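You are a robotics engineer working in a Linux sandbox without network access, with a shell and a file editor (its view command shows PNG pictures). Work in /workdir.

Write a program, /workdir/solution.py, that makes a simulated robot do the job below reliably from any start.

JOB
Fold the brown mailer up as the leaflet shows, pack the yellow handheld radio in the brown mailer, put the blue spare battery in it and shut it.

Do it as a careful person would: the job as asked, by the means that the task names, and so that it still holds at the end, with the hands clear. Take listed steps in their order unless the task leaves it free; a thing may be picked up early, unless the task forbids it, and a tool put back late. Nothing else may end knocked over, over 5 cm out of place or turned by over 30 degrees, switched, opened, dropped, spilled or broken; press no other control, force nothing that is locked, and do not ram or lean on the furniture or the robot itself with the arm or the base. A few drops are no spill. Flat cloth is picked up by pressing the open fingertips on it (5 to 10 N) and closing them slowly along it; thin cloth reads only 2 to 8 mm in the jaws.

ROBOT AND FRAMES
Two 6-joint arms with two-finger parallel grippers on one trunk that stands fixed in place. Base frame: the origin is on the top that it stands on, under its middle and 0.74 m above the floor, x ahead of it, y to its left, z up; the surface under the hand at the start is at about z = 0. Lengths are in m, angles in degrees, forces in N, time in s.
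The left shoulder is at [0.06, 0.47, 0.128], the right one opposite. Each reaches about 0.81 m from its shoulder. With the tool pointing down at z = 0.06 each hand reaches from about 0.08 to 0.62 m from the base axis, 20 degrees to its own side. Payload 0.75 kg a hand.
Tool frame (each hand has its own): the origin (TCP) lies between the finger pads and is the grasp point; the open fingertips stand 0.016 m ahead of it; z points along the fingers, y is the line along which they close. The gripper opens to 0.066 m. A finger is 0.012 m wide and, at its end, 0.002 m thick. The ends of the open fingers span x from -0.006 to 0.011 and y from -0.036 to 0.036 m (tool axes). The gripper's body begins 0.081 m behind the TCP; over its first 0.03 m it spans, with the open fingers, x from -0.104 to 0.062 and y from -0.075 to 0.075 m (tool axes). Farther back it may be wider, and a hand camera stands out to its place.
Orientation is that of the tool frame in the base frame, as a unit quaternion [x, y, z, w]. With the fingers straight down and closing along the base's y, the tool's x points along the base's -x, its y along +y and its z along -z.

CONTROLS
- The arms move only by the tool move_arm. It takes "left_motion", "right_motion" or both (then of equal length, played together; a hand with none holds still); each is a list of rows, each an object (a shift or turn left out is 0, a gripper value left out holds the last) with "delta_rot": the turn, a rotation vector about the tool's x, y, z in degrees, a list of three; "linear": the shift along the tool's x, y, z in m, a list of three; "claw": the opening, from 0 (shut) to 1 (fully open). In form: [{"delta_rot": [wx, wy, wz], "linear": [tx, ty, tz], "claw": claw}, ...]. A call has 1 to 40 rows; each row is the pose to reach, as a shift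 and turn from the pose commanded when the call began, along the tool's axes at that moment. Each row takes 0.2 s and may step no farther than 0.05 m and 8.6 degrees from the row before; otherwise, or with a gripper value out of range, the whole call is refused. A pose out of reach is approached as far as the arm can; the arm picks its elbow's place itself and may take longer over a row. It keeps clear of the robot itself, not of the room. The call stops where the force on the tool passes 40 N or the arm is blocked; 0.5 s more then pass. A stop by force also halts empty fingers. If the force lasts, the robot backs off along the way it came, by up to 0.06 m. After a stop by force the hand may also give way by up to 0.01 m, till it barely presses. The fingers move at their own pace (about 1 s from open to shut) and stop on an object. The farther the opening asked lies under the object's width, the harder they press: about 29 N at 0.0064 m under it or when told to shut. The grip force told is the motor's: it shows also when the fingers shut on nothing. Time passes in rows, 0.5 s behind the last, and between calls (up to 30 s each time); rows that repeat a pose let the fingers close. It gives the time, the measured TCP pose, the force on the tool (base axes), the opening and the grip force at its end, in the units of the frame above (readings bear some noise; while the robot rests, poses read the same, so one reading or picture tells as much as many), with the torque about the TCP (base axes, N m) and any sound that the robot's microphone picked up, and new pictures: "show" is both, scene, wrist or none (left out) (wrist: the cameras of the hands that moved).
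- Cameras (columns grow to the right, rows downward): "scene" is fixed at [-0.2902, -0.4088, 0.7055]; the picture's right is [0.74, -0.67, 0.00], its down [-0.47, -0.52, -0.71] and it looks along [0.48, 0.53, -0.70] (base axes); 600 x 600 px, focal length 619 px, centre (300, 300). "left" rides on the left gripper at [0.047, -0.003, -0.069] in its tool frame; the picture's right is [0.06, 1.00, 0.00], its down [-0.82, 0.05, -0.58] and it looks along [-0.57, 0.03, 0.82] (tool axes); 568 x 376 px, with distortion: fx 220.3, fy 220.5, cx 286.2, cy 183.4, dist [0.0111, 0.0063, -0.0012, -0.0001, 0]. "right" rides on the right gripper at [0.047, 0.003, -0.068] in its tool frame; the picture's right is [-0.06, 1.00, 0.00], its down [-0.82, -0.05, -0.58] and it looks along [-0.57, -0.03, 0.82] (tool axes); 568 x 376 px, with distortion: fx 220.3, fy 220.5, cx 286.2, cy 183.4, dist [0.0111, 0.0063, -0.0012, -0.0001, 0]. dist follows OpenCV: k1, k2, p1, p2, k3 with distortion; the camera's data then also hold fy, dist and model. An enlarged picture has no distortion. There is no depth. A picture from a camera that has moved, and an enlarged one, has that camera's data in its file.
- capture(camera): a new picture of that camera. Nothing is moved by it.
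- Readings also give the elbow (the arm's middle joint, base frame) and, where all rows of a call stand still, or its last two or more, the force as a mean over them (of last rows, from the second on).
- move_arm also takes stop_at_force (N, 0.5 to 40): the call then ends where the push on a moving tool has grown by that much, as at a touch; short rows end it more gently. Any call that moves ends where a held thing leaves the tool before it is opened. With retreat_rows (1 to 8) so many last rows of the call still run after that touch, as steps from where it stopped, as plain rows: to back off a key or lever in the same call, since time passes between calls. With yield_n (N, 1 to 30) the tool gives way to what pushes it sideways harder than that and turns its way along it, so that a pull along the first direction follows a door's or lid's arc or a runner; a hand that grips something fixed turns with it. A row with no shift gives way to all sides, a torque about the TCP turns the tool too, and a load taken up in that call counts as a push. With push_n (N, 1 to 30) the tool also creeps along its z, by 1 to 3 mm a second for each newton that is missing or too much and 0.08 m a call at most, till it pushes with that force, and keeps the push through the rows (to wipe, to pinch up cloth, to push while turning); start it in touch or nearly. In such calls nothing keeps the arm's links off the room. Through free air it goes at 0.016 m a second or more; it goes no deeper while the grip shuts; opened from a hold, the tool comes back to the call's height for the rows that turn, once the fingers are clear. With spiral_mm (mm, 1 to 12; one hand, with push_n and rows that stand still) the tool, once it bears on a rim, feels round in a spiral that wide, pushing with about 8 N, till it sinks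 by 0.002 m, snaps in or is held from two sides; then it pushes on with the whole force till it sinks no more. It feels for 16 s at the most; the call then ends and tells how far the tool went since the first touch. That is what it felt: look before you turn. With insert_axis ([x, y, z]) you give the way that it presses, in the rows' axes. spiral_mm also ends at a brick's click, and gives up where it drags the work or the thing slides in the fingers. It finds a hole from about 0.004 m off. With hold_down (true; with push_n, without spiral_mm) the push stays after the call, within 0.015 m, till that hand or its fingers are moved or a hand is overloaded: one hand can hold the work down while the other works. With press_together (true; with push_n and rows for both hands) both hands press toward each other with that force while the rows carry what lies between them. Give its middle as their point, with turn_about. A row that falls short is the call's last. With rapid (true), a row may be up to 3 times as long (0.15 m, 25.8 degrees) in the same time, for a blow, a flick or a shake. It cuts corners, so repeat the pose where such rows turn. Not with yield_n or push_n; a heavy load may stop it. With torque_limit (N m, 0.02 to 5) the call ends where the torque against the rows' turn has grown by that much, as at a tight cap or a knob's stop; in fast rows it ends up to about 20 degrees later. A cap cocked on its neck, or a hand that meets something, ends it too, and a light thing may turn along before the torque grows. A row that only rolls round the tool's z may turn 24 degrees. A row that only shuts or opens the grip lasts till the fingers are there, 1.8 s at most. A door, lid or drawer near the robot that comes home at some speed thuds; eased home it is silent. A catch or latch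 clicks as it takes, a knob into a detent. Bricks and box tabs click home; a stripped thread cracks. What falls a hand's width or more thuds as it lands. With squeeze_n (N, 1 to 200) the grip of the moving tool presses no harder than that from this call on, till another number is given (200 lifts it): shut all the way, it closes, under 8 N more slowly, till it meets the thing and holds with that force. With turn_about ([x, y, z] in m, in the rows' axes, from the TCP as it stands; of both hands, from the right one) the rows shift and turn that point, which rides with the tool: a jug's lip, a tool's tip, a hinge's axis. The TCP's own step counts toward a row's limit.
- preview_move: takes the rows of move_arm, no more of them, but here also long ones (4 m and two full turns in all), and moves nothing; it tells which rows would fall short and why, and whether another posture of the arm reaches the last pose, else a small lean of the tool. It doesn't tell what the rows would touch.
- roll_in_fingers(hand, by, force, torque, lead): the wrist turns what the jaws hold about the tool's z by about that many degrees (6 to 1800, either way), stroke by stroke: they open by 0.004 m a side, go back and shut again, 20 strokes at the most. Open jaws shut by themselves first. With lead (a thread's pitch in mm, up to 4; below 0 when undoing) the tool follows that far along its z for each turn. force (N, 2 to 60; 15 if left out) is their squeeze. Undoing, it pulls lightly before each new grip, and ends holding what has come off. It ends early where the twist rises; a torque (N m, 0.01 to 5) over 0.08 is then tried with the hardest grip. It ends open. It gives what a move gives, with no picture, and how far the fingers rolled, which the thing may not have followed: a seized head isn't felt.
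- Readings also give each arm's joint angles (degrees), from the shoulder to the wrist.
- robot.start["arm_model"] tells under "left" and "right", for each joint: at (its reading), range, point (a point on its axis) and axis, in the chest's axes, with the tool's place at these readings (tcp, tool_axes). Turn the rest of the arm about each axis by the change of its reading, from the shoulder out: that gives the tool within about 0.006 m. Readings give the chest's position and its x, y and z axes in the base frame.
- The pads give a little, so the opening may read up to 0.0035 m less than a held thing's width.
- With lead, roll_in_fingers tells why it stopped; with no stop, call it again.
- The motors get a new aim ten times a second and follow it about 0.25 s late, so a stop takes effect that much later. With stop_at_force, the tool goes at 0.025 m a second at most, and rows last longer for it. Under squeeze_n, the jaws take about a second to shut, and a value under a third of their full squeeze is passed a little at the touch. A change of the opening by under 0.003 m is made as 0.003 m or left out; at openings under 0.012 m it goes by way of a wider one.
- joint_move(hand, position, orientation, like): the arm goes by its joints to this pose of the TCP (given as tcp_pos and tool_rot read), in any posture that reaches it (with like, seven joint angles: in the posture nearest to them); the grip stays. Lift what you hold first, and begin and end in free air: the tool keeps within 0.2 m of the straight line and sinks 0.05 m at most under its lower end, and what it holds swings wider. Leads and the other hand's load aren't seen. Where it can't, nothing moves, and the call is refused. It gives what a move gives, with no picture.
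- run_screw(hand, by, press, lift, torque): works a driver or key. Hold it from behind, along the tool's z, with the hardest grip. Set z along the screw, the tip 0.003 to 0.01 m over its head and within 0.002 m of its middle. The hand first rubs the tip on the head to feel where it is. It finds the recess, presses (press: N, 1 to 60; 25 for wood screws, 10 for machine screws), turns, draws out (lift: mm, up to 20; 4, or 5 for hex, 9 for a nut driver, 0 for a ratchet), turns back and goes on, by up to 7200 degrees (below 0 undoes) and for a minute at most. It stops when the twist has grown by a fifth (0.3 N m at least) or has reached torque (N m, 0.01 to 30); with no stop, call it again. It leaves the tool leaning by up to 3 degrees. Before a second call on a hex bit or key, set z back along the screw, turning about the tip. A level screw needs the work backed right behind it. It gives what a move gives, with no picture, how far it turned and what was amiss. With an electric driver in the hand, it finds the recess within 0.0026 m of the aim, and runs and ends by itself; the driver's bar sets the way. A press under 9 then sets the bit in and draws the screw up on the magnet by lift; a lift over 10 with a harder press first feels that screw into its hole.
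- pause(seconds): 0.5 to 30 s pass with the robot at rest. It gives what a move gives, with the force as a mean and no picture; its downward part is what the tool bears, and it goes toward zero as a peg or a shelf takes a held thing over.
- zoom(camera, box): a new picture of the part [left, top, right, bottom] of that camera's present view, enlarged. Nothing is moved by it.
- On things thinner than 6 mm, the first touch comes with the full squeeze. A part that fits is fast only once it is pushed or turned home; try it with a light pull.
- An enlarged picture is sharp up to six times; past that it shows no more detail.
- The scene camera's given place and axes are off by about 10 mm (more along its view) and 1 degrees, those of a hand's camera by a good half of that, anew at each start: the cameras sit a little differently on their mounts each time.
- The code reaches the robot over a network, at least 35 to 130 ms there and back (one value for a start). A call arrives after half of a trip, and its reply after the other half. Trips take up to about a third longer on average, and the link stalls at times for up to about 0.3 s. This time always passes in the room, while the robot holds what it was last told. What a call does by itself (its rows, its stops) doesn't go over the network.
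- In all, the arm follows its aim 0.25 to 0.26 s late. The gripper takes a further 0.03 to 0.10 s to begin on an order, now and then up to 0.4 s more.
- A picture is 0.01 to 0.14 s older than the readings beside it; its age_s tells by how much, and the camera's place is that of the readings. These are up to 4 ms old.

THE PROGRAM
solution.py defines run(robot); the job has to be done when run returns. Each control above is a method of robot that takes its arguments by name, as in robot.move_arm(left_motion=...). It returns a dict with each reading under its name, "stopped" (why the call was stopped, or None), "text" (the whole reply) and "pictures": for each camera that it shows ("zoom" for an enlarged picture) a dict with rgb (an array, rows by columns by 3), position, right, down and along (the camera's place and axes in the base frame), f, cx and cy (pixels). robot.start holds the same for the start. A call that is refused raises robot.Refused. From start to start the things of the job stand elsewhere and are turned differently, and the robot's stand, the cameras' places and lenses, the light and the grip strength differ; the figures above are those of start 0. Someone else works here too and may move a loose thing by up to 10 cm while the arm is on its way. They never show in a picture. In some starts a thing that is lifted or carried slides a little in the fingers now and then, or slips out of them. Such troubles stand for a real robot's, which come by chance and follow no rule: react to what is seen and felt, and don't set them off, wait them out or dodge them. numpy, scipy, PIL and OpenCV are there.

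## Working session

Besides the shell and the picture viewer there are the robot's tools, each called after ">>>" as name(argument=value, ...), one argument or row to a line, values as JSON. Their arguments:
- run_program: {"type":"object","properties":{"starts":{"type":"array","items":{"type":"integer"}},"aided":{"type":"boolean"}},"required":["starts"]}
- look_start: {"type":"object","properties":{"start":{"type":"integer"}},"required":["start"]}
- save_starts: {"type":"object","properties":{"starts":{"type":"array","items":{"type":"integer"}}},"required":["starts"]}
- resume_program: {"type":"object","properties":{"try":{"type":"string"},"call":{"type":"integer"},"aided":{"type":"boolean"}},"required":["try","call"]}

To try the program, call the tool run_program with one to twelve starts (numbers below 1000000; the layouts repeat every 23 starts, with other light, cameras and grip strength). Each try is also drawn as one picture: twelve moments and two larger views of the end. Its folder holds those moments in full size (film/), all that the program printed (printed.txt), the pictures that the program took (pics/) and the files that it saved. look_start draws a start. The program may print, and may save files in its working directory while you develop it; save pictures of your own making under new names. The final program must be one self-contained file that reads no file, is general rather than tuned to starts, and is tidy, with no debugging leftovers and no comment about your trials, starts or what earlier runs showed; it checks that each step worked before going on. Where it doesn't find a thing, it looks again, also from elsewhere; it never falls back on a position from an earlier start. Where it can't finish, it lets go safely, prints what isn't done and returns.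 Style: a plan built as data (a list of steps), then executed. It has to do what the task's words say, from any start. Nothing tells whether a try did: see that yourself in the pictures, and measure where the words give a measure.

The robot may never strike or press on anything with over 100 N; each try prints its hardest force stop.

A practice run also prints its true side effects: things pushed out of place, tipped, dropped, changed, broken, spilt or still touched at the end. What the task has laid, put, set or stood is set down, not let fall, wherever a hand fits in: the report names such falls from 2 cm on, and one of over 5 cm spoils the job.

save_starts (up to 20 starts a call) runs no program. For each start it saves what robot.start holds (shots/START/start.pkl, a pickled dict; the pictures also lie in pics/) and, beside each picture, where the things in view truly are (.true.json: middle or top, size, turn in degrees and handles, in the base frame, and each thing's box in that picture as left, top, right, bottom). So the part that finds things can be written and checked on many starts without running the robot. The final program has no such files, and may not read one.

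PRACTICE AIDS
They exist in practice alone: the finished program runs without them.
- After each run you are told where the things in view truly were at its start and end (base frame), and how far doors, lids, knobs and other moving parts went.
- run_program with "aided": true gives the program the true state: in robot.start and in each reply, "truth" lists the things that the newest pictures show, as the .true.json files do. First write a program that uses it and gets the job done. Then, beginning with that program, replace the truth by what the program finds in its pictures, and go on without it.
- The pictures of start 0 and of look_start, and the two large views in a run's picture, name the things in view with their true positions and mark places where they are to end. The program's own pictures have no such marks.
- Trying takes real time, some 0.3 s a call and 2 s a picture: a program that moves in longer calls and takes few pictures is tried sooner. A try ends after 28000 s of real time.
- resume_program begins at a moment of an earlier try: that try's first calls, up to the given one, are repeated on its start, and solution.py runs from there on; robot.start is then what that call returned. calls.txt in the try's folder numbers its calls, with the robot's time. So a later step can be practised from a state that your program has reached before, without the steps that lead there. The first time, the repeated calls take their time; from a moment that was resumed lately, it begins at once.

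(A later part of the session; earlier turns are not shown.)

>>> run_program(
  starts=[61,62,63,65,77,71],
  aided=true,
)

```text
start 61: the program ran to its end; ended at 397 s after 286 calls; force stops 0; side effects: none; picture: runs/082_start61/film.png
truly, at the start (base frame, m): brown mailer middle [0.162, 0.095, 0.002], turned -56.0 degrees; yellow handheld radio middle [0.173, -0.256, 0.021], turned -78.0 degrees; brown mailer inside top [0.165, 0.097, 0.003], turned -56.0 degrees; blue spare battery middle [0.073, -0.27, 0.019], turned -85.0 degrees; brown mailer right back ear middle [0.295, 0.05, 0.002], turned to 0.0 degrees (shut 90.0, open 0.0); brown mailer right wall top middle [0.251, -0.037, 0.002], turned to 0.0 degrees (shut 90.0, open 0.0); brown mailer right outer wall middle [0.231, -0.008, 0.002], turned to -0.0 degrees (shut 90.0, open 0.0); brown mailer right inner wall middle [0.271, -0.067, 0.002], turned to 0.0 degrees (shut 90.0, open 0.0); brown mailer right lid wing middle [0.362, 0.105, 0.002], turned to 0.0 degrees (shut 90.0, open 0.0); brown mailer right front ear middle [0.153, -0.045, 0.002], turned to -0.0 degrees (shut 90.0, open 0.0); brown mailer back wall middle [0.234, 0.143, 0.002], turned to -0.0 degrees (shut 90.0, open 0.0); brown mailer lid middle [0.304, 0.19, 0.002], turned to -0.0 degrees (shut 90.0, open 0.0); brown mailer front wall middle [0.09, 0.047, 0.002], turned to 0.0 degrees (shut 90.0, open 0.0); mailer leaflet middle [0.549, 0.144, 0.133], turned -73.0 degrees; brown mailer tuck flap middle [0.371, 0.236, 0.002], turned to -0.0 degrees (shut 90.0, open 0.0); brown mailer left back ear middle [0.17, 0.235, 0.002], turned to 0.0 degrees (shut 90.0, open 0.0)
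truly, at the end (base frame, m): brown mailer middle [0.208, 0.136, 0.002], turned -91.0 degrees; yellow handheld radio middle [0.173, -0.256, 0.021], turned -78.0 degrees; brown mailer inside top [0.212, 0.136, 0.003], turned -91.0 degrees; blue spare battery middle [0.073, -0.27, 0.019], turned -85.0 degrees; brown mailer left lid wing middle [0.337, 0.237, 0.08], turned to 0.1 degrees (shut 90.0, open 0.0); brown mailer left back ear middle [0.276, 0.246, 0.03], turned to -1.0 degrees (shut 90.0, open 0.0); brown mailer left outer wall middle [0.21, 0.259, 0.002], turned to 0.2 degrees (shut 90.0, open 0.0); brown mailer left front ear middle [0.148, 0.247, 0.032], turned to -13.3 degrees (shut 90.0, open 0.0); duster middle [0.352, 0.551, 0.018], its own corners [[0.282, 0.526, 0.001], [0.23, 0.578, 0.007], [0.5, 0.556, 0.001], [0.378, 0.436, 0.001]], 28% lying open; black job board middle [0.118, -0.262, 0.012], turned -81.0 degrees; brown mailer lid middle [0.336, 0.133, 0.08], turned to -48.5 degrees (shut 90.0, open 0.0); brown mailer tuck flap middle [0.412, 0.132, 0.107], turned to 1.0 degrees (shut 90.0, open 0.0); brown mailer back wall middle [0.274, 0.135, 0.032], turned to 68.1 degrees (shut 90.0, open 0.0); brown mailer front wall middle [0.152, 0.137, 0.034], turned to 86.3 degrees (shut 90.0, open 0.0); brown mailer right lid wing middle [0.334, 0.03, 0.08], turned to 0.2 degrees (shut 90.0, open 0.0); mailer leaflet middle [0.549, 0.144, 0.133], turned -73.0 degrees
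truly, parts that move: brown mailer right back ear turns from 90 (shut) to 0 (open) degrees: 0 at the start, -3.6 to 0.3 on the way, -1 at the end; brown mailer right wall top turns from 90 (shut) to 0 (open) degrees: 0 at the start, 0 to 0 on the way, -0 at the end; brown mailer right outer wall turns from 90 (shut) to 0 (open) degrees: -0 at the start, -0 to 0.5 on the way, 0 at the end; brown mailer right inner wall turns from 90 (shut) to 0 (open) degrees: 0 at the start, 0 to 0 on the way, -0 at the end; brown mailer right lid wing turns from 90 (shut) to 0 (open) degrees: 0 at the start, 0 to 0.3 on the way, 0.2 at the end; brown mailer right front ear turns from 90 (shut) to 0 (open) degrees: -0 at the start, -32.9 to 0.1 on the way, -9.6 at the end; brown mailer back wall turns from 90 (shut) to 0 (open) degrees: -0 at the start, -0.1 to 137.2 on the way, 68.1 at the end; brown mailer lid turns from 90 (shut) to 0 (open) degrees: -0 at the start, -94.5 to 66.1 on the way, -48.5 at the end
Trouble with the step 'fold the right front ear in': it is not seen to have worked.
Trouble with the step 'fold the right front ear in': it is not seen to have worked.
Trouble with the step 'fold the right front ear in': it is not seen to have worked.
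Trouble with the step 'fold the right front ear in': it is not seen to have worked.
Trouble with the step 'fold the right front ear in': it is not seen to have worked.
LEFT 18

start 62: the program ran to its end; ended at 650 s after 398 calls; force stops 0; side effects: none; picture: runs/082_start62/film.png
truly, at the start (base frame, m): brown mailer middle [0.077, 0.167, 0.002], turned -85.0 degrees; yellow handheld radio middle [0.15, -0.239, 0.021], turned -92.0 degrees; brown mailer inside top [0.081, 0.167, 0.003], turned -85.0 degrees; blue spare battery middle [0.05, -0.227, 0.019], turned -99.0 degrees; brown mailer tuck flap middle [0.329, 0.188, 0.002], turned to -0.0 degrees (shut 90.0, open 0.0); brown mailer lid middle [0.248, 0.181, 0.002], turned to -0.0 degrees (shut 90.0, open 0.0); brown mailer right lid wing middle [0.257, 0.078, 0.002], turned to 0.0 degrees (shut 90.0, open 0.0); brown mailer left lid wing middle [0.239, 0.284, 0.002], turned to 0.0 degrees (shut 90.0, open 0.0); mailer leaflet middle [0.575, 0.028, 0.133], turned -77.0 degrees; brown mailer back wall middle [0.163, 0.174, 0.002], turned to -0.0 degrees (shut 90.0, open 0.0); brown mailer right back ear middle [0.171, 0.063, 0.002], turned to 0.0 degrees (shut 90.0, open 0.0); brown mailer left back ear middle [0.152, 0.285, 0.002], turned to 0.0 degrees (shut 90.0, open 0.0); brown mailer right inner wall middle [0.094, -0.027, 0.002], turned to 0.0 degrees (shut 90.0, open 0.0); black job board middle [0.095, -0.231, 0.012], turned -95.0 degrees; brown mailer right wall top middle [0.091, 0.008, 0.002], turned to 0.0 degrees (shut 90.0, open 0.0); brown mailer right outer wall middle [0.087, 0.044, 0.002], turned to -0.0 degrees (shut 90.0, open 0.0)
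truly, at the end (base frame, m): brown mailer middle [0.191, -0.001, 0.002], turned -20.0 degrees; black job board middle [0.095, -0.231, 0.012], turned -95.0 degrees; brown mailer right wall top middle [0.273, -0.031, 0.067], turned to 88.5 degrees (shut 90.0, open 0.0); brown mailer back wall middle [0.209, 0.049, 0.034], turned to 91.0 degrees (shut 90.0, open 0.0); brown mailer front wall middle [0.172, -0.052, 0.034], turned to 89.3 degrees (shut 90.0, open 0.0); brown mailer right outer wall middle [0.276, -0.032, 0.034], turned to 89.6 degrees (shut 90.0, open 0.0); brown mailer right inner wall middle [0.269, -0.03, 0.035], turned to 90.8 degrees (shut 90.0, open 0.0); brown mailer left wall top middle [0.108, 0.029, 0.067], turned to 87.8 degrees (shut 90.0, open 0.0); brown mailer lid middle [0.191, -0.001, 0.064], turned to 91.5 degrees (shut 90.0, open 0.0); brown mailer left lid wing middle [0.118, 0.027, 0.04], turned to 94.4 degrees (shut 90.0, open 0.0); brown mailer left inner wall middle [0.112, 0.027, 0.035], turned to 91.5 degrees (shut 90.0, open 0.0); brown mailer left outer wall middle [0.105, 0.03, 0.034], turned to 89.6 degrees (shut 90.0, open 0.0)
truly, parts that move: brown mailer tuck flap turns from 90 (shut) to 0 (open) degrees: -0 at the start, -0 to 112.6 on the way, 88.1 at the end; brown mailer lid turns from 90 (shut) to 0 (open) degrees: -0 at the start, -96.2 to 91.5 on the way, 91.5 at the end; brown mailer right lid wing turns from 90 (shut) to 0 (open) degrees: 0 at the start, 0 to 163.8 on the way, 93.4 at the end; brown mailer left lid wing turns from 90 (shut) to 0 (open) degrees: 0 at the start, 0 to 164.9 on the way, 94.4 at the end; brown mailer back wall turns from 90 (shut) to 0 (open) degrees: -0 at the start, -0.1 to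 139.2 on the way, 91 at the end; brown mailer right back ear turns from 90 (shut) to 0 (open) degrees: 0 at the start, -6.7 to 146.5 on the way, 89.5 at the end; brown mailer left back ear turns from 90 (shut) to 0 (open) degrees: 0 at the start, -6.7 to 147.1 on the way, 89.5 at the end; brown mailer right inner wall turns from 90 (shut) to 0 (open) degrees: 0 at the start, 0 to 108.4 on the way, 90.8 at the end
LEFT 0

start 63: the program ran to its end; ended at 679 s after 424 calls; force stops 0; side effects: none; picture: runs/082_start63/film.png
truly, at the start (base frame, m): brown mailer middle [0.144, 0.151, 0.002], turned -109.0 degrees; yellow handheld radio middle [0.133, -0.252, 0.021], turned -88.0 degrees; blue spare battery middle [0.032, -0.247, 0.019], turned -95.0 degrees; brown mailer lid middle [0.305, 0.094, 0.002], turned to -0.0 degrees (shut 90.0, open 0.0); brown mailer tuck flap middle [0.382, 0.067, 0.002], turned to -0.0 degrees (shut 90.0, open 0.0); brown mailer left lid wing middle [0.34, 0.192, 0.002], turned to 0.0 degrees (shut 90.0, open 0.0); brown mailer right lid wing middle [0.271, -0.004, 0.002], turned to 0.0 degrees (shut 90.0, open 0.0); brown mailer back wall middle [0.225, 0.122, 0.002], turned to -0.0 degrees (shut 90.0, open 0.0); brown mailer left back ear middle [0.261, 0.228, 0.002], turned to 0.0 degrees (shut 90.0, open 0.0); brown mailer right back ear middle [0.187, 0.018, 0.002], turned to 0.0 degrees (shut 90.0, open 0.0); mailer leaflet middle [0.576, 0.048, 0.133], turned -100.0 degrees; brown mailer left outer wall middle [0.185, 0.268, 0.002], turned to -0.0 degrees (shut 90.0, open 0.0); brown mailer right outer wall middle [0.103, 0.035, 0.002], turned to -0.0 degrees (shut 90.0, open 0.0); brown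 mailer left wall top middle [0.197, 0.301, 0.002], turned to 0.0 degrees (shut 90.0, open 0.0); brown mailer right wall top middle [0.091, 0.001, 0.002], turned to 0.0 degrees (shut 90.0, open 0.0); brown mailer left inner wall middle [0.208, 0.335, 0.002], turned to 0.0 degrees (shut 90.0, open 0.0)
truly, at the end (base frame, m): brown mailer middle [0.192, 0.003, 0.002], turned -20.0 degrees; duster middle [0.352, 0.551, 0.018], its own corners [[0.282, 0.526, 0.001], [0.23, 0.578, 0.007], [0.5, 0.556, 0.001], [0.378, 0.436, 0.001]], 28% lying open; black job board middle [0.077, -0.248, 0.012], turned -91.0 degrees; brown mailer back wall middle [0.209, 0.053, 0.034], turned to 91.0 degrees (shut 90.0, open 0.0); brown mailer right wall top middle [0.274, -0.026, 0.067], turned to 86.7 degrees (shut 90.0, open 0.0); brown mailer front wall middle [0.173, -0.048, 0.034], turned to 89.3 degrees (shut 90.0, open 0.0); brown mailer right outer wall middle [0.277, -0.028, 0.034], turned to 89.6 degrees (shut 90.0, open 0.0); brown mailer right inner wall middle [0.271, -0.025, 0.035], turned to 92.6 degrees (shut 90.0, open 0.0); brown mailer left wall top middle [0.109, 0.032, 0.067], turned to 88.9 degrees (shut 90.0, open 0.0); brown mailer lid middle [0.192, 0.003, 0.064], turned to 91.5 degrees (shut 90.0, open 0.0); brown mailer left lid wing middle [0.119, 0.03, 0.04], turned to 94.7 degrees (shut 90.0, open 0.0); brown mailer left inner wall middle [0.113, 0.031, 0.035], turned to 90.5 degrees (shut 90.0, open 0.0); brown mailer left outer wall middle [0.106, 0.033, 0.034], turned to 89.6 degrees (shut 90.0, open 0.0)
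truly, parts that move: brown mailer lid turns from 90 (shut) to 0 (open) degrees: -0 at the start, -95.7 to 91.5 on the way, 91.5 at the end; brown mailer tuck flap turns from 90 (shut) to 0 (open) degrees: -0 at the start, -0 to 116 on the way, 88.1 at the end; brown mailer left lid wing turns from 90 (shut) to 0 (open) degrees: 0 at the start, 0 to 165.7 on the way, 94.7 at the end; brown mailer right lid wing turns from 90 (shut) to 0 (open) degrees: 0 at the start, 0 to 154.1 on the way, 89.1 at the end; brown mailer back wall turns from 90 (shut) to 0 (open) degrees: -0 at the start, -0.1 to 139.2 on the way, 91 at the end; brown mailer left back ear turns from 90 (shut) to 0 (open) degrees: 0 at the start, -6.6 to 147.1 on the way, 89.5 at the end; brown mailer right back ear turns from 90 (shut) to 0 (open) degrees: 0 at the start, -6.6 to 146.6 on the way, 89.5 at the end; brown mailer left outer wall turns from 90 (shut) to 0 (open) degrees: -0 at the start, -0 to 90.4 on the way, 89.6 at the end
Trouble with the step 'put the spare battery in': the battery slipped out of the right hand.
LEFT 0

start 65: the program ran to its end; ended at 620 s after 398 calls; force stops 0; side effects: none; picture: runs/082_start65/film.png
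truly, at the start (base frame, m): brown mailer middle [0.095, 0.177, 0.002], turned -119.0 degrees; yellow handheld radio middle [0.171, -0.235, 0.021], turned -79.0 degrees; brown mailer inside top [0.098, 0.175, 0.003], turned -119.0 degrees; blue spare battery middle [0.07, -0.245, 0.019], turned -86.0 degrees; brown mailer left lid wing middle [0.295, 0.183, 0.002], turned to 0.0 degrees (shut 90.0, open 0.0); brown mailer tuck flap middle [0.315, 0.054, 0.002], turned to -0.0 degrees (shut 90.0, open 0.0); brown mailer lid middle [0.245, 0.093, 0.002], turned to -0.0 degrees (shut 90.0, open 0.0); mailer leaflet middle [0.546, 0.195, 0.133], turned -85.0 degrees; brown mailer right lid wing middle [0.194, 0.003, 0.002], turned to 0.0 degrees (shut 90.0, open 0.0); brown mailer left back ear middle [0.223, 0.232, 0.002], turned to 0.0 degrees (shut 90.0, open 0.0); brown mailer back wall middle [0.17, 0.135, 0.002], turned to -0.0 degrees (shut 90.0, open 0.0); brown mailer right back ear middle [0.115, 0.038, 0.002], turned to 0.0 degrees (shut 90.0, open 0.0); brown mailer left outer wall middle [0.155, 0.285, 0.002], turned to -0.0 degrees (shut 90.0, open 0.0); brown mailer left wall top middle [0.173, 0.316, 0.002], turned to 0.0 degrees (shut 90.0, open 0.0); black job board middle [0.115, -0.239, 0.012], turned -82.0 degrees; brown mailer left inner wall middle [0.19, 0.347, 0.002], turned to 0.0 degrees (shut 90.0, open 0.0)
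truly, at the end (base frame, m): brown mailer middle [0.195, -0.004, 0.002], turned -23.0 degrees; duster middle [0.352, 0.551, 0.018], its own corners [[0.282, 0.526, 0.001], [0.23, 0.578, 0.007], [0.5, 0.556, 0.001], [0.378, 0.436, 0.001]], 28% lying open; black job board middle [0.115, -0.239, 0.012], turned -82.0 degrees; mailer leaflet middle [0.546, 0.195, 0.133], turned -85.0 degrees; brown mailer right wall top middle [0.276, -0.038, 0.067], turned to 85.2 degrees (shut 90.0, open 0.0); brown mailer back wall middle [0.215, 0.046, 0.034], turned to 91.0 degrees (shut 90.0, open 0.0); brown mailer front wall middle [0.174, -0.054, 0.034], turned to 89.3 degrees (shut 90.0, open 0.0); brown mailer right outer wall middle [0.279, -0.039, 0.034], turned to 89.6 degrees (shut 90.0, open 0.0); brown mailer right inner wall middle [0.272, -0.036, 0.035], turned to 94.2 degrees (shut 90.0, open 0.0); brown mailer left wall top middle [0.114, 0.03, 0.067], turned to 90.6 degrees (shut 90.0, open 0.0); brown mailer lid middle [0.195, -0.003, 0.064], turned to 91.5 degrees (shut 90.0, open 0.0); brown mailer left lid wing middle [0.124, 0.028, 0.04], turned to 94.8 degrees (shut 90.0, open 0.0); brown mailer left outer wall middle [0.111, 0.032, 0.034], turned to 89.6 degrees (shut 90.0, open 0.0)
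truly, parts that move: brown mailer left lid wing turns from 90 (shut) to 0 (open) degrees: 0 at the start, 0 to 166.3 on the way, 94.8 at the end; brown mailer tuck flap turns from 90 (shut) to 0 (open) degrees: -0 at the start, -0 to 112.9 on the way, 88.1 at the end; brown mailer lid turns from 90 (shut) to 0 (open) degrees: -0 at the start, -97.1 to 91.5 on the way, 91.5 at the end; brown mailer right lid wing turns from 90 (shut) to 0 (open) degrees: 0 at the start, 0 to 163.3 on the way, 92.9 at the end; brown mailer left back ear turns from 90 (shut) to 0 (open) degrees: 0 at the start, -6.7 to 148.4 on the way, 89.5 at the end; brown mailer back wall turns from 90 (shut) to 0 (open) degrees: -0 at the start, -0.1 to 139.4 on the way, 91 at the end; brown mailer right back ear turns from 90 (shut) to 0 (open) degrees: 0 at the start, -6.7 to 146.1 on the way, 89.5 at the end; brown mailer left outer wall turns from 90 (shut) to 0 (open) degrees: -0 at the start, -0 to 90.4 on the way, 89.6 at the end
LEFT 0

start 77: the program ran to its end; ended at 665 s after 438 calls; force stops 0; side effects: none; picture: runs/082_start77/film.png
truly, at the start (base frame, m): brown mailer middle [0.142, 0.056, 0.002], turned -75.0 degrees; yellow handheld radio middle [0.213, -0.263, 0.021], turned -81.0 degrees; brown mailer inside top [0.146, 0.058, 0.003], turned -75.0 degrees; blue spare battery middle [0.112, -0.27, 0.019], turned -88.0 degrees; duster middle [0.352, 0.551, 0.018], its own corners [[0.282, 0.526, 0.001], [0.23, 0.578, 0.007], [0.5, 0.556, 0.001], [0.378, 0.436, 0.001]], 28% lying open; brown mailer left lid wing middle [0.28, 0.202, 0.002], turned to 0.0 degrees (shut 90.0, open 0.0); black job board middle [0.157, -0.265, 0.012], turned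 -84.0 degrees; brown mailer tuck flap middle [0.385, 0.123, 0.002], turned to -0.0 degrees (shut 90.0, open 0.0); brown mailer left back ear middle [0.194, 0.186, 0.002], turned to 0.0 degrees (shut 90.0, open 0.0); brown mailer right inner wall middle [0.193, -0.131, 0.002], turned to 0.0 degrees (shut 90.0, open 0.0); brown mailer lid middle [0.307, 0.102, 0.002], turned to -0.0 degrees (shut 90.0, open 0.0); brown mailer left inner wall middle [0.09, 0.244, 0.002], turned to 0.0 degrees (shut 90.0, open 0.0)
truly, at the end (base frame, m): brown mailer middle [0.192, 0.001, 0.002], turned -19.0 degrees; black job board middle [0.157, -0.265, 0.012], turned -84.0 degrees; duster middle [0.352, 0.551, 0.018], its own corners [[0.282, 0.526, 0.001], [0.23, 0.578, 0.007], [0.5, 0.556, 0.001], [0.378, 0.436, 0.001]], 28% lying open; brown mailer right wall top middle [0.275, -0.027, 0.067], turned to 88.9 degrees (shut 90.0, open 0.0); brown mailer back wall middle [0.209, 0.052, 0.034], turned to 91.0 degrees (shut 90.0, open 0.0); brown mailer front wall middle [0.174, -0.05, 0.034], turned to 89.3 degrees (shut 90.0, open 0.0); brown mailer right outer wall middle [0.278, -0.028, 0.034], turned to 89.6 degrees (shut 90.0, open 0.0); brown mailer right inner wall middle [0.271, -0.026, 0.035], turned to 90.5 degrees (shut 90.0, open 0.0); brown mailer lid middle [0.192, 0.002, 0.064], turned to 91.5 degrees (shut 90.0, open 0.0); brown mailer left wall top middle [0.109, 0.029, 0.067], turned to 88.8 degrees (shut 90.0, open 0.0); brown mailer left lid wing middle [0.118, 0.028, 0.04], turned to 92.2 degrees (shut 90.0, open 0.0); brown mailer left inner wall middle [0.112, 0.028, 0.035], turned to 90.6 degrees (shut 90.0, open 0.0); brown mailer left outer wall middle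 [0.106, 0.031, 0.034], turned to 89.6 degrees (shut 90.0, open 0.0)
truly, parts that move: brown mailer left lid wing turns from 90 (shut) to 0 (open) degrees: 0 at the start, -0.1 to 161.4 on the way, 92.2 at the end; brown mailer tuck flap turns from 90 (shut) to 0 (open) degrees: -0 at the start, -0 to 120.1 on the way, 88.1 at the end; brown mailer left back ear turns from 90 (shut) to 0 (open) degrees: 0 at the start, -5.1 to 148.7 on the way, 89.5 at the end; brown mailer right inner wall turns from 90 (shut) to 0 (open) degrees: 0 at the start, -0.1 to 110.5 on the way, 90.5 at the end; brown mailer lid turns from 90 (shut) to 0 (open) degrees: -0 at the start, -95.4 to 91.5 on the way, 91.5 at the end; brown mailer left inner wall turns from 90 (shut) to 0 (open) degrees: 0 at the start, -0.1 to 110 on the way, 90.6 at the end; brown mailer left wall top turns from 90 (shut) to 0 (open) degrees: 0 at the start, -0.1 to 98.7 on the way, 88.8 at the end; brown mailer left outer wall turns from 90 (shut) to 0 (open) degrees: -0 at the start, -0 to 90.4 on the way, 89.6 at the end
Trouble with the step 'lift the lid': it is not seen to have worked.
LEFT 0

start 71: the program ran to its end; ended at 633 s after 411 calls; force stops 0; side effects: none; picture: runs/082_start71/film.png
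truly, at the start (base frame, m): brown mailer middle [0.159, 0.119, 0.002], turned -57.0 degrees; yellow handheld radio middle [0.16, -0.244, 0.021], turned -79.0 degrees; brown mailer inside top [0.162, 0.121, 0.003], turned -57.0 degrees; blue spare battery middle [0.06, -0.254, 0.019], turned -86.0 degrees; brown mailer right back ear middle [0.291, 0.071, 0.002], turned to 0.0 degrees (shut 90.0, open 0.0); brown mailer right lid wing middle [0.359, 0.125, 0.002], turned to 0.0 degrees (shut 90.0, open 0.0); brown mailer right outer wall middle [0.226, 0.015, 0.002], turned to -0.0 degrees (shut 90.0, open 0.0); brown mailer right wall top middle [0.245, -0.015, 0.002], turned to 0.0 degrees (shut 90.0, open 0.0); brown mailer back wall middle [0.231, 0.166, 0.002], turned to -0.0 degrees (shut 90.0, open 0.0); brown mailer lid middle [0.303, 0.212, 0.002], turned to -0.0 degrees (shut 90.0, open 0.0); brown mailer right inner wall middle [0.265, -0.045, 0.002], turned to 0.0 degrees (shut 90.0, open 0.0); mailer leaflet middle [0.562, 0.004, 0.133], turned -104.0 degrees; brown mailer tuck flap middle [0.371, 0.256, 0.002], turned to -0.0 degrees (shut 90.0, open 0.0); brown mailer right front ear middle [0.148, -0.021, 0.002], turned to -0.0 degrees (shut 90.0, open 0.0); brown mailer left lid wing middle [0.246, 0.299, 0.002], turned to 0.0 degrees (shut 90.0, open 0.0); brown mailer left back ear middle [0.17, 0.258, 0.002], turned to 0.0 degrees (shut 90.0, open 0.0)
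truly, at the end (base frame, m): brown mailer middle [0.187, 0.004, 0.002], turned -20.0 degrees; duster middle [0.352, 0.551, 0.018], its own corners [[0.282, 0.526, 0.001], [0.23, 0.578, 0.007], [0.5, 0.557, 0.001], [0.378, 0.436, 0.001]], 28% lying open; black job board middle [0.104, -0.248, 0.012], turned -82.0 degrees; brown mailer right wall top middle [0.27, -0.026, 0.067], turned to 89.1 degrees (shut 90.0, open 0.0); brown mailer back wall middle [0.206, 0.054, 0.034], turned to 91.0 degrees (shut 90.0, open 0.0); brown mailer front wall middle [0.169, -0.047, 0.034], turned to 89.3 degrees (shut 90.0, open 0.0); brown mailer right outer wall middle [0.273, -0.027, 0.034], turned to 89.6 degrees (shut 90.0, open 0.0); brown mailer right inner wall middle [0.266, -0.025, 0.035], turned to 90.3 degrees (shut 90.0, open 0.0); brown mailer lid middle [0.187, 0.004, 0.064], turned to 91.5 degrees (shut 90.0, open 0.0); brown mailer left wall top middle [0.105, 0.034, 0.067], turned to 88.4 degrees (shut 90.0, open 0.0); brown mailer left lid wing middle [0.114, 0.032, 0.04], turned to 93.1 degrees (shut 90.0, open 0.0); brown mailer left outer wall middle [0.102, 0.035, 0.034], turned to 89.6 degrees (shut 90.0, open 0.0)
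truly, parts that move: brown mailer right back ear turns from 90 (shut) to 0 (open) degrees: 0 at the start, -5.7 to 146.8 on the way, 89.5 at the end; brown mailer right lid wing turns from 90 (shut) to 0 (open) degrees: 0 at the start, 0 to 161.1 on the way, 91.8 at the end; brown mailer right outer wall turns from 90 (shut) to 0 (open) degrees: -0 at the start, -0 to 90.4 on the way, 89.6 at the end; brown mailer right wall top turns from 90 (shut) to 0 (open) degrees: 0 at the start, 0 to 99.5 on the way, 89.1 at the end; brown mailer back wall turns from 90 (shut) to 0 (open) degrees: -0 at the start, -0.1 to 138.6 on the way, 91 at the end; brown mailer lid turns from 90 (shut) to 0 (open) degrees: -0 at the start, -95.6 to 91.5 on the way, 91.5 at the end; brown mailer right inner wall turns from 90 (shut) to 0 (open) degrees: 0 at the start, 0 to 107.4 on the way, 90.3 at the end; brown mailer tuck flap turns from 90 (shut) to 0 (open) degrees: -0 at the start, -0.5 to 123.5 on the way, 88.1 at the end
LEFT 0
```

```bash
cd /workdir; awk '/^== 3 /,0' runs/082_start61/log.txt | grep -v "withdraw\|retire\|bear_down" | head -62 | cut -c1-215; grep "^calib" runs/082_start61/log.txt
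```

```text
== 3 lift the lid call 81 t 126 > 
82 take<hold_front~ l[-68,24,125]e[-1,-1,0]F[-1,3,-1]w33 > 
85 LOOK take<hold_front [153. 150. -26.]->[153. 150. -26.] front=86 back=1 lid=-1 89:265/372:491/341:526 > 
86 take<hold_front l[-61,25,76]e[-2,0,1]F[0,-1,2]w33 > 
87 take<hold_front l[-56,26,24]e[0,1,-1]F[0,-1,5]w2 > 
88 lean_front<hold_front l[-56,26,24]e[0,1,-1]F[0,1,8]w2 > 
89 slide<bring l[-57,25,24]e[-1,0,-1]F[1,-3,7]w2 > mai[150,143,2,-42,0]
90 lean_front<hold_floor l[-57,25,24]e[-1,0,-1]F[2,-2,9]w2 > front=84
91 release<hold_floor l[-66,25,109]e[0,0,-1]F[0,1,-2]w23 > 
95 lift_lid~ r[299,-26,84]e[4,-1,0]F[2,-6,-1]w66 > 
97 LOOK lift_lid [155. 145. -42.]->[154. 144. -42.] front=86 back=0 lid=-0 110:268/363:526 > 
98 approach<crack~ r[292,-25,13]e[0,0,0]F[0,1,2]w66 > 
99 crack<lift_lid r[282,-25,2]e[1,0,2]F[11,-7,6]w66 l[38,41,5]e[0,0,0]F[-3,0,16]w7 > 
100 crack<lift_lid r[275,-26,46]e[-1,-1,1]F[7,-2,-2]w66 > back=5 lid=7 tuck=2
101 lift_lid r[130,-27,153]e[-1,-2,-9]F[3,-4,0]w34 > back=16 lid=66 tuck=4
102 lift_lid r[271,-25,129]e[-2,0,0]F[0,0,3]w66 > back=0 lid=27 tuck=1
104 LOOK lid_lifted [155. 144. -42.]->[154. 146. -42.] front=89 back=0 lid=27 125:287/376:523 > 
== 4 raise the back wall call 104 t 156 > 
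105 release<take l[18,40,87]e[0,0,0]F[-1,1,-3]w7 > 
106 take<hold_front~ l[-58,24,126]e[-1,-1,0]F[0,1,-3]w33 > 
109 LOOK take<hold_front [154. 146. -42.]->[154. 145. -42.] front=87 back=0 lid=27 27:205/164:289/312:524 > 
110 take<hold_front l[-58,25,76]e[0,0,1]F[1,0,2]w33 > 
111 take<hold_front l[-55,25,24]e[1,0,-1]F[0,-2,2]w2 > front=87
112 lean_front<hold_front l[-55,25,24]e[1,0,-1]F[3,-1,7]w2 > 
113 slide<bring l[-56,26,24]e[-1,1,-2]F[2,-3,8]w2 > mai[160,179,2,-16,0]
114 lean_front<hold_floor l[-57,26,24]e[-1,1,-1]F[1,-2,8]w2 > front=84
115 release<hold_floor l[-65,25,110]e[1,0,0]F[0,1,-3]w23 > 
119 hold_lid<raise_back~ r[227,-117,108]e[2,-1,0]F[0,1,1]w66 > 
121 LOOK hold_lid<raise_back [165. 180. -15.]->[165. 180. -16.] front=91 back=1 lid=26 tuck=2 93:288/337:528 > 
122 hold_lid<raise_back r[158,-42,52]e[0,0,1]F[3,4,-1]w2 > back=3 lid=45
123 steer_back<raise_back r[93,-42,119]e[-1,0,-1]F[7,5,-3]w2 > back=76 lid=-11
124 steer_back<raise_back r[131,-42,99]e[-1,0,-2]F[0,-4,1]w2 > back=46 lid=9
125 release<take l[18,40,87]e[0,0,0]F[0,1,-2]w7 > mai[158,179,2,-16,0]
126 take<hold_front~ l[-54,84,126]e[-1,0,0]F[1,-3,1]w33 > 
128 LOOK take<hold_front [165. 180. -16.]->[162. 178. -15.] front=81 back=45 125:277/334:539 OUTLINE+1502 > 
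129 take<hold_front l[-67,67,78]e[0,0,0]F[1,0,2]w33 > 
130 take<hold_front l[-60,50,30]e[-1,0,-2]F[1,0,1]w2 > front=82
131 lean_front<hold_front l[-58,51,30]e[-2,1,-3]F[-2,0,5]w2 > back=44 front=87
132 steer_back<raise_back r[46,-41,88]e[-5,1,0]F[1,3,8]w2 l[-57,52,29]e[-2,2,-3]F[-2,0,5]w2 > back=136 mai[156,180,2,-17,0] Lbe=-2 lid=-93 Rbe=-2
134 steer_back<raise_back r[111,-42,105]e[-5,0,-1]F[-3,-6,2]w2 l[-57,52,29]e[-2,2,-3]F[-1,2,6]w2 > back=76 lid=-36
135 release<raise_back r[165,-97,149]e[1,-1,-1]F[2,5,-2]w23 > back=72 lid=-47
136 raise_back~ r[130,-220,170]e[0,0,0]F[1,5,1]w0 > 
138 LOOK run<_run_code [162. 178. -15.]->[160. 181. -16.] back=71 lid=-46 172:424/379:530 OUTLINE+2579 > 
== 5 fold the right front ear in call 138 t 210 > back=72 bat[73,-270,19,-85,0] mai[157,180,2,-17,0] front=88 Lbe=-1 Lfe=-14 lid=-47 Rbe=-1 Rfe=-14 tuck=1 rad[173,-256,21,-78,0]
139 slide<bring l[-55,49,30]e[-1,2,-2]F[-2,8,13]w2 > mai[213,137,2,0,0]
140 fold_front_ear~ r[-77,-158,114]e[0,1,1]F[0,-4,0]w0 > 
142 LOOK fold_front_ear [215. 138.   0.]->[215. 139.   0.] back=69 lid=-45 Rfe=-13 101:170/312:542 > 
143 fold_front_ear r[-86,-138,70]e[0,0,1]F[0,-6,0]w0 > 
   !! 144 ["right hand out of reach, approached as far as the arm can: row 4 (row 4: the arm would meet the robot's body; short by 0.004 m and 0.0 degrees)"]
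144 fold_front_ear r[-86,-121,21]e[-64,-51,-3]F[-1,-4,1]w0 > 
146 fold_front_ear r[-79,-188,96]e[-58,-57,-3]F[0,-1,-4]w0 > Rfe=-10
150 LOOK run<_run_code [215. 139.   0.]->[216. 138.   0.] back=70 lid=-47 Rfe=-10 274:472/321:545 OUTLINE+1760 > 
## Trouble with the step 'fold the right front ear in': it is not seen to have worked.
157 recover~ l[-5,98,235]e[0,0,0]F[2,-2,2]w66 r[-6,-124,235]e[0,1,0]F[-2,-5,-1]w66 > 
160 LOOK recover [216. 138.   0.]->[215. 137.   1.] front=90 back=70 lid=-47 270:424/306:448/344:532 OUTLINE+1705 > 
164 LOOK run<_run_code [215. 137.   1.]->[215. 137.   1.] front=84 back=70 lid=-48 Rfe=-10 331:457/307:472/342:546 OUTLINE+601 > 
165 take<hold_front~ l[-68,84,125]e[-1,-1,0]F[2,-2,1]w33 > 
168 LOOK take<hold_front [215. 137.   1.]->[215. 137.   0.] front=84 back=69 lid=-47 101:289/306:472/352:547 > 
169 take<hold_front l[-62,67,79]e[-1,0,0]F[1,-2,2]w33 > 
170 take<hold_front l[-60,51,30]e[-3,1,-2]F[0,1,1]w2 > mai[209,135,2,0,0] front=84
171 lean_front<hold_front l[-59,51,30]e[-3,1,-2]F[-3,1,8]w2 > front=87
172 fold_front_ear~ r[-78,-159,113]e[-1,1,0]F[0,6,1]w0 > 
calib [166.  96.  34.] 413:517/298:372/267:367/213:287/194:262/210:338/258:355/333:426/301:396/229:282/133:217/297:389/244:340 [-0.6, -0.5, 0.4, 0.3, -0.7, 1.2] [-2.4, -0.5, -0.5, 6.1, 0.7, -2.8]
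```

```bash
cd /workdir && grep -h -A1 "out of reach" runs/06[4-9]*/log.txt runs/07*/log.txt runs/08*/log.txt | grep -v '^--' | cut -c1-190 | head -40; cat dev/clear.py; cat dev/dry.py; python3 dev/clear.py 082 2>&1 | tail -30
```

```text
   !! 274 ["right hand out of reach, approached as far as the arm can: row 6 (row 6: the arm would meet the robot's body; short by 0.012 m and 5.0 degrees)"]
274 approach<restart_roll~ r[8,-180,60]e[13,-32,49]F[-2,5,-2]w66 > 
   !! 317 ["right hand out of reach, approached as far as the arm can: row 6 (row 6: the arm would meet the robot's body; short by 0.012 m and 5.0 degrees)"]
317 approach<restart_roll~ r[6,-179,62]e[11,-31,50]F[-2,5,-2]w66 > 
   !! 263 ["right hand out of reach, approached as far as the arm can: row 7 (row 7: the arm would meet the robot's body; short by 0.032 m and 11.0 degrees)"]
263 approach<restart_roll~ r[-7,-175,78]e[-2,-37,41]F[-1,5,-1]w66 > 
   !! 306 ["right hand out of reach, approached as far as the arm can: row 7 (row 7: the arm would meet the robot's body; short by 0.043 m and 14.0 degrees)"]
306 approach<restart_roll~ r[0,-180,62]e[5,-33,46]F[-1,4,-1]w66 > 
   !! 349 ["right hand out of reach, approached as far as the arm can: row 6 (row 6: the arm would meet the robot's body; short by 0.006 m and 2.0 degrees)"]
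349 approach<restart_roll~ r[2,-180,57]e[7,-32,47]F[-3,5,-2]w66 > 
   !! 14 ["left hand out of reach, approached as far as the arm can: row 9 (row 9: the arm would meet the robot's body; short by 0.007 m and 3.0 degrees)"]
14 calibrate l[26,104,71]e[6,0,0]F[0,-1,1]w66 > 
   !! 144 ["right hand out of reach, approached as far as the arm can: row 4 (row 4: the arm would meet the robot's body; short by 0.004 m and 0.0 degrees)"]
144 fold_front_ear r[-86,-121,21]e[-64,-51,-3]F[-1,-4,1]w0 > 
   !! 176 ["right hand out of reach, approached as far as the arm can: row 4 (row 4: the arm would meet the robot's body; short by 0.011 m and 0.0 degrees)"]
176 fold_front_ear r[-84,-125,27]e[-62,-55,3]F[0,-4,1]w0 > 
   !! 208 ["right hand out of reach, approached as far as the arm can: row 4 (row 4: the arm would meet the robot's body; short by 0.015 m and 0.0 degrees)"]
208 fold_front_ear r[-85,-126,30]e[-62,-57,5]F[-1,-5,1]w0 > 
   !! 241 ["right hand out of reach, approached as far as the arm can: row 4 (row 4: the arm would meet the robot's body; short by 0.013 m and 0.0 degrees)"]
241 fold_front_ear r[-85,-125,29]e[-63,-56,4]F[-1,-5,0]w0 > front=87
   !! 273 ["right hand out of reach, approached as far as the arm can: row 4 (row 4: the arm would meet the robot's body; short by 0.015 m and 0.0 degrees)"]
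273 fold_front_ear r[-83,-126,31]e[-61,-57,6]F[-1,-5,0]w0 > 
"""clear.py run...: least clearance of the recorded hand poses to the leaflets of all layouts"""
import sys,glob,pickle,json
exec(''.join(open(f).read() for f in sorted(glob.glob('/workdir/src/[0-8]*.py'))))
LEAF=[(554,32,-109),(549,48,-103),(562,4,-104),(549,151,-81),(527,134,-82),(581,78,-95),(564,64,-88),(558,29,-99),(554,54,-106),(548,4,-93),(578,130,-89),(545,180,-89),(567,150,-96),(565,-26,-82),(549,144,-73),(575,28,-77),(576,48,-100),(592,76,-87),(545,195,-85),(545,58,-103),(570,116,-99),(549,-5,-108)]
def leaf(P):
    best=1e9
    for x,y,a in LEAF:
        L=heading(a); D=heading(a+90); up=unit(D*.63+EZ); n=np.cross(L,up); n*=np.sign(-n@D)
        r=P-(vec(x,y,0)-96.5*D); s=np.maximum(0,np.abs(r@L)-210); t=np.maximum(0,np.abs(r@up-157)-157); d=r@n
        best=min(best,np.where((s+t)>0,np.sqrt(s*s+t*t+np.maximum(d,0)**2),d).min())
    return best
def box(lo,hi,s=12):
    g=np.stack(np.meshgrid(*[np.linspace(a,b,max(2,int((b-a)/s)+1)) for a,b in zip(lo,hi)]),-1).reshape(-1,3)
    return g[((g==np.array(lo))|(g==np.array(hi))).any(1)]
PARTS=np.vstack([box((-22,-75,-111),(22,75,-81)),box((-104,-25,-125),(0,25,-81)),box((25,-25,-111),(65,25,-62)),box((-35,-35,-225),(35,35,-111),16),box((-8,-36,-20),(8,36,16))])
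def cloud(arm,q):
    p,R,pts,_=arm.chain(q); return np.vstack([PARTS@R.T+p,[pts[2]+(pts[4]-pts[2])*k+o for k in np.linspace(0,1,12) for o in np.vstack([np.eye(3),-np.eye(3)])*30]])
if __name__=='__main__':
  st=pickle.load(open('/workdir/shots/0/start.pkl','rb')); A={h:Arm(h,st) for h in HANDS}; res={}
  for d in sorted(sum((glob.glob(f'/workdir/runs/{a}*') for a in sys.argv[1:]),[])):
    steps=[(int(l.split('call ')[1].split()[0]),l.split()[1]) for l in open(d+'/log.txt') if l.startswith('== ')]
    last={}; cnt={}
    for j in pickle.load(open(d+'/joints.pkl','rb')):
        h=j['h']; step=[s for n,s in steps if n<j['n']][-1]; k=(step,h,j['who']); 
        c=min(leaf(cloud(A[h],q)) for q in np.linspace(last.get(h,j['q']),j['q'],5)[1:]); last[h]=j['q']
        res[k]=min(res.get(k,999),c)
  for k,v in res.items():
    if v<45: print(*k,round(v))
"""dry.py [-v]: run solution.py kinematically from its STATE; prints joint ranges and clearances per move"""
import sys,pickle
from scipy.spatial import cKDTree
exec(open('/workdir/solution.py').read())
LEAF=[(554,32,-109),(549,48,-103),(562,4,-104),(549,151,-81),(527,134,-82),(581,78,-95),(564,64,-88),(558,29,-99),(554,54,-106),(548,4,-93),(578,130,-89),(545,180,-89),(567,150,-96),(565,-26,-82),(549,144,-73),(575,28,-77),(576,48,-100),(592,76,-87),(545,195,-85),(545,58,-103),(570,116,-99),(549,-5,-108)]
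def leaf(P):
    best=1e9
    for x,y,a in LEAF:
        L=heading(a); D=heading(a+90); up=unit(D*.63+EZ); n=np.cross(L,up); n*=np.sign(-n@D)
        r=P-(vec(x,y,0)-96.5*D); s=np.maximum(0,np.abs(r@L)-210); t=np.maximum(0,np.abs(r@up-157)-157); d=r@n
        best=min(best,np.where((s+t)>0,np.sqrt(s*s+t*t+np.maximum(d,0)**2),d).min())
    return best
def box(lo,hi,s=8):
    g=np.stack(np.meshgrid(*[np.linspace(a,b,max(2,int((b-a)/s)+1)) for a,b in zip(lo,hi)]),-1).reshape(-1,3)
    return g[((g==np.array(lo))|(g==np.array(hi))).any(1)]
PARTS={'rail':box((-22,-75,-111),(22,75,-81)),'mount':box((-104,-25,-125),(0,25,-81)),'cam':box((25,-25,-111),(65,25,-62)),'wrist':box((-35,-35,-225),(35,35,-111),12)}
def cloud(arm,q,claw):
    p,R,pts,_=arm.chain(q+arm.zero); F=[]
    for d in range(18,98,6):
        w=min(28,6+d*.34); t=min(27,2+d*.36)
        for s in(1,-1): F+=[(x,s*(33*claw+y),16-d) for x in np.linspace(-w,w,7) for y in(0,t)]
    C={k:v@R.T+p for k,v in {**PARTS,'finger':np.array(F)}.items()}
    C['arm']=np.array([pts[2]+(pts[4]-pts[2])*k+o for k in np.linspace(0,1,12) for o in np.vstack([np.eye(3),-np.eye(3)])*30])
    return C
G=np.stack(np.meshgrid(np.arange(-120,283,4.),np.arange(-228,229,4.)),-1).reshape(-1,2)
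PP=[(lambda g:np.c_[g,np.full(len(g),1.5)])(G[inside(G,p[3])]) for p in PANELS.values()]
OWN=np.concatenate([[i]*len(p) for i,p in enumerate(PP)])
class Mock:
    def __getattr__(s,k):
        def f(**a):
            if k=='pause': Dev.t+=a['seconds']
            return {'text':'','stopped':None}
        return f
VERB='-v' in sys.argv; last={}
def play(self,aims,**o):
    import inspect
    who=[f.function for f in inspect.stack()[1:7] if f.function not in('move','swing','<module>','<lambda>','w','carry_out')][:2]
    m=Dev.cell.mailer; n=len(next(iter(aims.values()))); best={}; now=np.r_[m.place,m.folds]; was=last.get('m',now); last['m']=now
    Q={h:np.array(LOG[h][-n:] if len(LOG[h])>=n else LOG[h]+LOG[h][-1:]*(n-len(LOG[h]))) if LOG[h] else None for h in aims}
    for i in range(n):
        t=Mailer(); x=was+(now-was)*(i+1)/n if not o.get('rapid') else now; t.place,t.folds=x[:3],x[3:]
        tree=cKDTree(np.vstack([p@R.T+s for p,R,s in zip(PP,*t.frames())]))
        C={h:cloud(a,Q[h][i] if Q.get(h) is not None else a.goal_q,aims[h][i][1] if h in aims else a.goal.claw) for h,a in self.arms.items()}
        A={h:np.vstack(list(c.values())) for h,c in C.items()}
        d={'hands':cKDTree(A['left']).query(A['right'],distance_upper_bound=99)[0].min()}
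        for h,c in C.items():
            d[h[0]+'.post']=np.hypot(A[h][:,0]+.08*A[h][:,2],A[h][:,1]).min()-25; d[h[0]+'.table']=min(v[:,2].min() for k,v in c.items() if k!='finger'); d[h[0]+'.leaflet']=leaf(A[h][::3])-10
            d[h[0]+'.base']=np.where(A[h][:,2]<150,np.hypot(A[h][:,0]-60,np.abs(A[h][:,1])-470)-60,99).min()
            for k,v in c.items():
                dd,ii=tree.query(v,distance_upper_bound=12)
                for j in np.flatnonzero(dd<(4 if k=='finger' else 9)):
                    if k=='finger' and NAMES[OWN[ii[j]]]=='front' and (aims[h][i][1] if h in aims else self.arms[h].goal.claw)<.05: continue
                    if k=='finger' and self.arms[h].held and (NAMES[OWN[ii[j]]]==self.arms[h].held or self.arms[h].held=='floor'): continue
                    key=f"{h[0]}.{k}/{short(NAMES[OWN[ii[j]]])}"; d[key]=min(d.get(key,99),dd[j]-1.5)
        for k,v in d.items(): best[k]=min(best.get(k,99),v)
    bad={k:round(v) for k,v in best.items() if v<15}
    for h in aims:
        a=self.arms[h]; R=np.array([a.aim]+[r[0] for r in aims[h]]); P=[a.chain(q)[:2] for q in R]; k=3 if o.get('rapid') else 1
        if max(np.linalg.norm(b[0]-c[0]) for b,c in zip(P,P[1:]))>48*k or max(np.linalg.norm(turn_of(b[1].T@c[1])) for b,c in zip(P,P[1:]))>8.4*k: pass
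        if R[:,4].min()<20: bad[h[0]+'.wristangle']=round(R[:,4].min())
        if R[:,2].min()<25 or R[:,2].max()>160: bad[h[0]+'.elbow']=(round(R[:,2].min()),round(R[:,2].max()))
        if np.abs(R[:,5]).max()>165: bad[h[0]+'.rotate']=round(np.abs(R[:,5]).max())
        if np.abs(np.diff(R,axis=0)).max()>16: bad[h[0]+'.jstep']=round(np.abs(np.diff(R,axis=0)).max())
        a.aim=R[-1]; a.q=a.goal_q.copy(); a.width=66*a.goal.claw
    for h in LOG: LOG[h].clear()
    Dev.t+=.2*n+.6
    if VERB or bad: print(f'  {Dev.t:.0f}s',*who,n,str(bad).replace("'",""),*([f"{h[0]}{self.arms[h].q.round().astype(int)}" for h in aims] if VERB else []))
LOG={h:[] for h in HANDS}; _af=Arm.aim_for
def af(self,way,q): LOG[self.name].append(q); return _af(self,way,q)
Arm.aim_for=af; _res=restore
def restore(r):
    c,i=_res(r)
    if 'fast' not in c.__dict__:
        c.__class__=Packer; c.fast=set(); c.stack={}; i=1
        for a in c.arms.values(): a.hold()
    return c,i
def _dfind(s,view,floor,middle,reach):
    s.score=1
    if reach==70: return np.r_[Dev.cell.mailer.at(0,16,0)[:2],-20]
    return vec(136,-223,-86) if s is RADIO else vec(60,-221,-90)
Item.find=_dfind; Item.on_table=lambda *a:False; Rig.settle=lambda *a,**k:None
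def _pin(self,hand,thing,thickness=CARD): self.arms[hand].hold(thing,1); self.arms[hand].width=thickness
def _dlook(self,*p,**k):
    if not self.arms['left'].held and not self.arms['right'].held and not self.fast and self.mailer['front']>83: self.mailer['front']=82
Cell.pinched=_pin; Packer.lid_lifted=lambda s:True; Rig.play=play; Cell.view=lambda *a,**k:None; Cell.look=_dlook; DRY=True
run(Mock()); print('time',round(Dev.t))
0 left calibrate<carry_out 32
0 right calibrate<carry_out 36
3 right approach<crack 43
3 right crack<lift_lid 44
4 right hold_lid<raise_back 22
3 right settle<crack 42
8 left take<fold_back_ear 21
```

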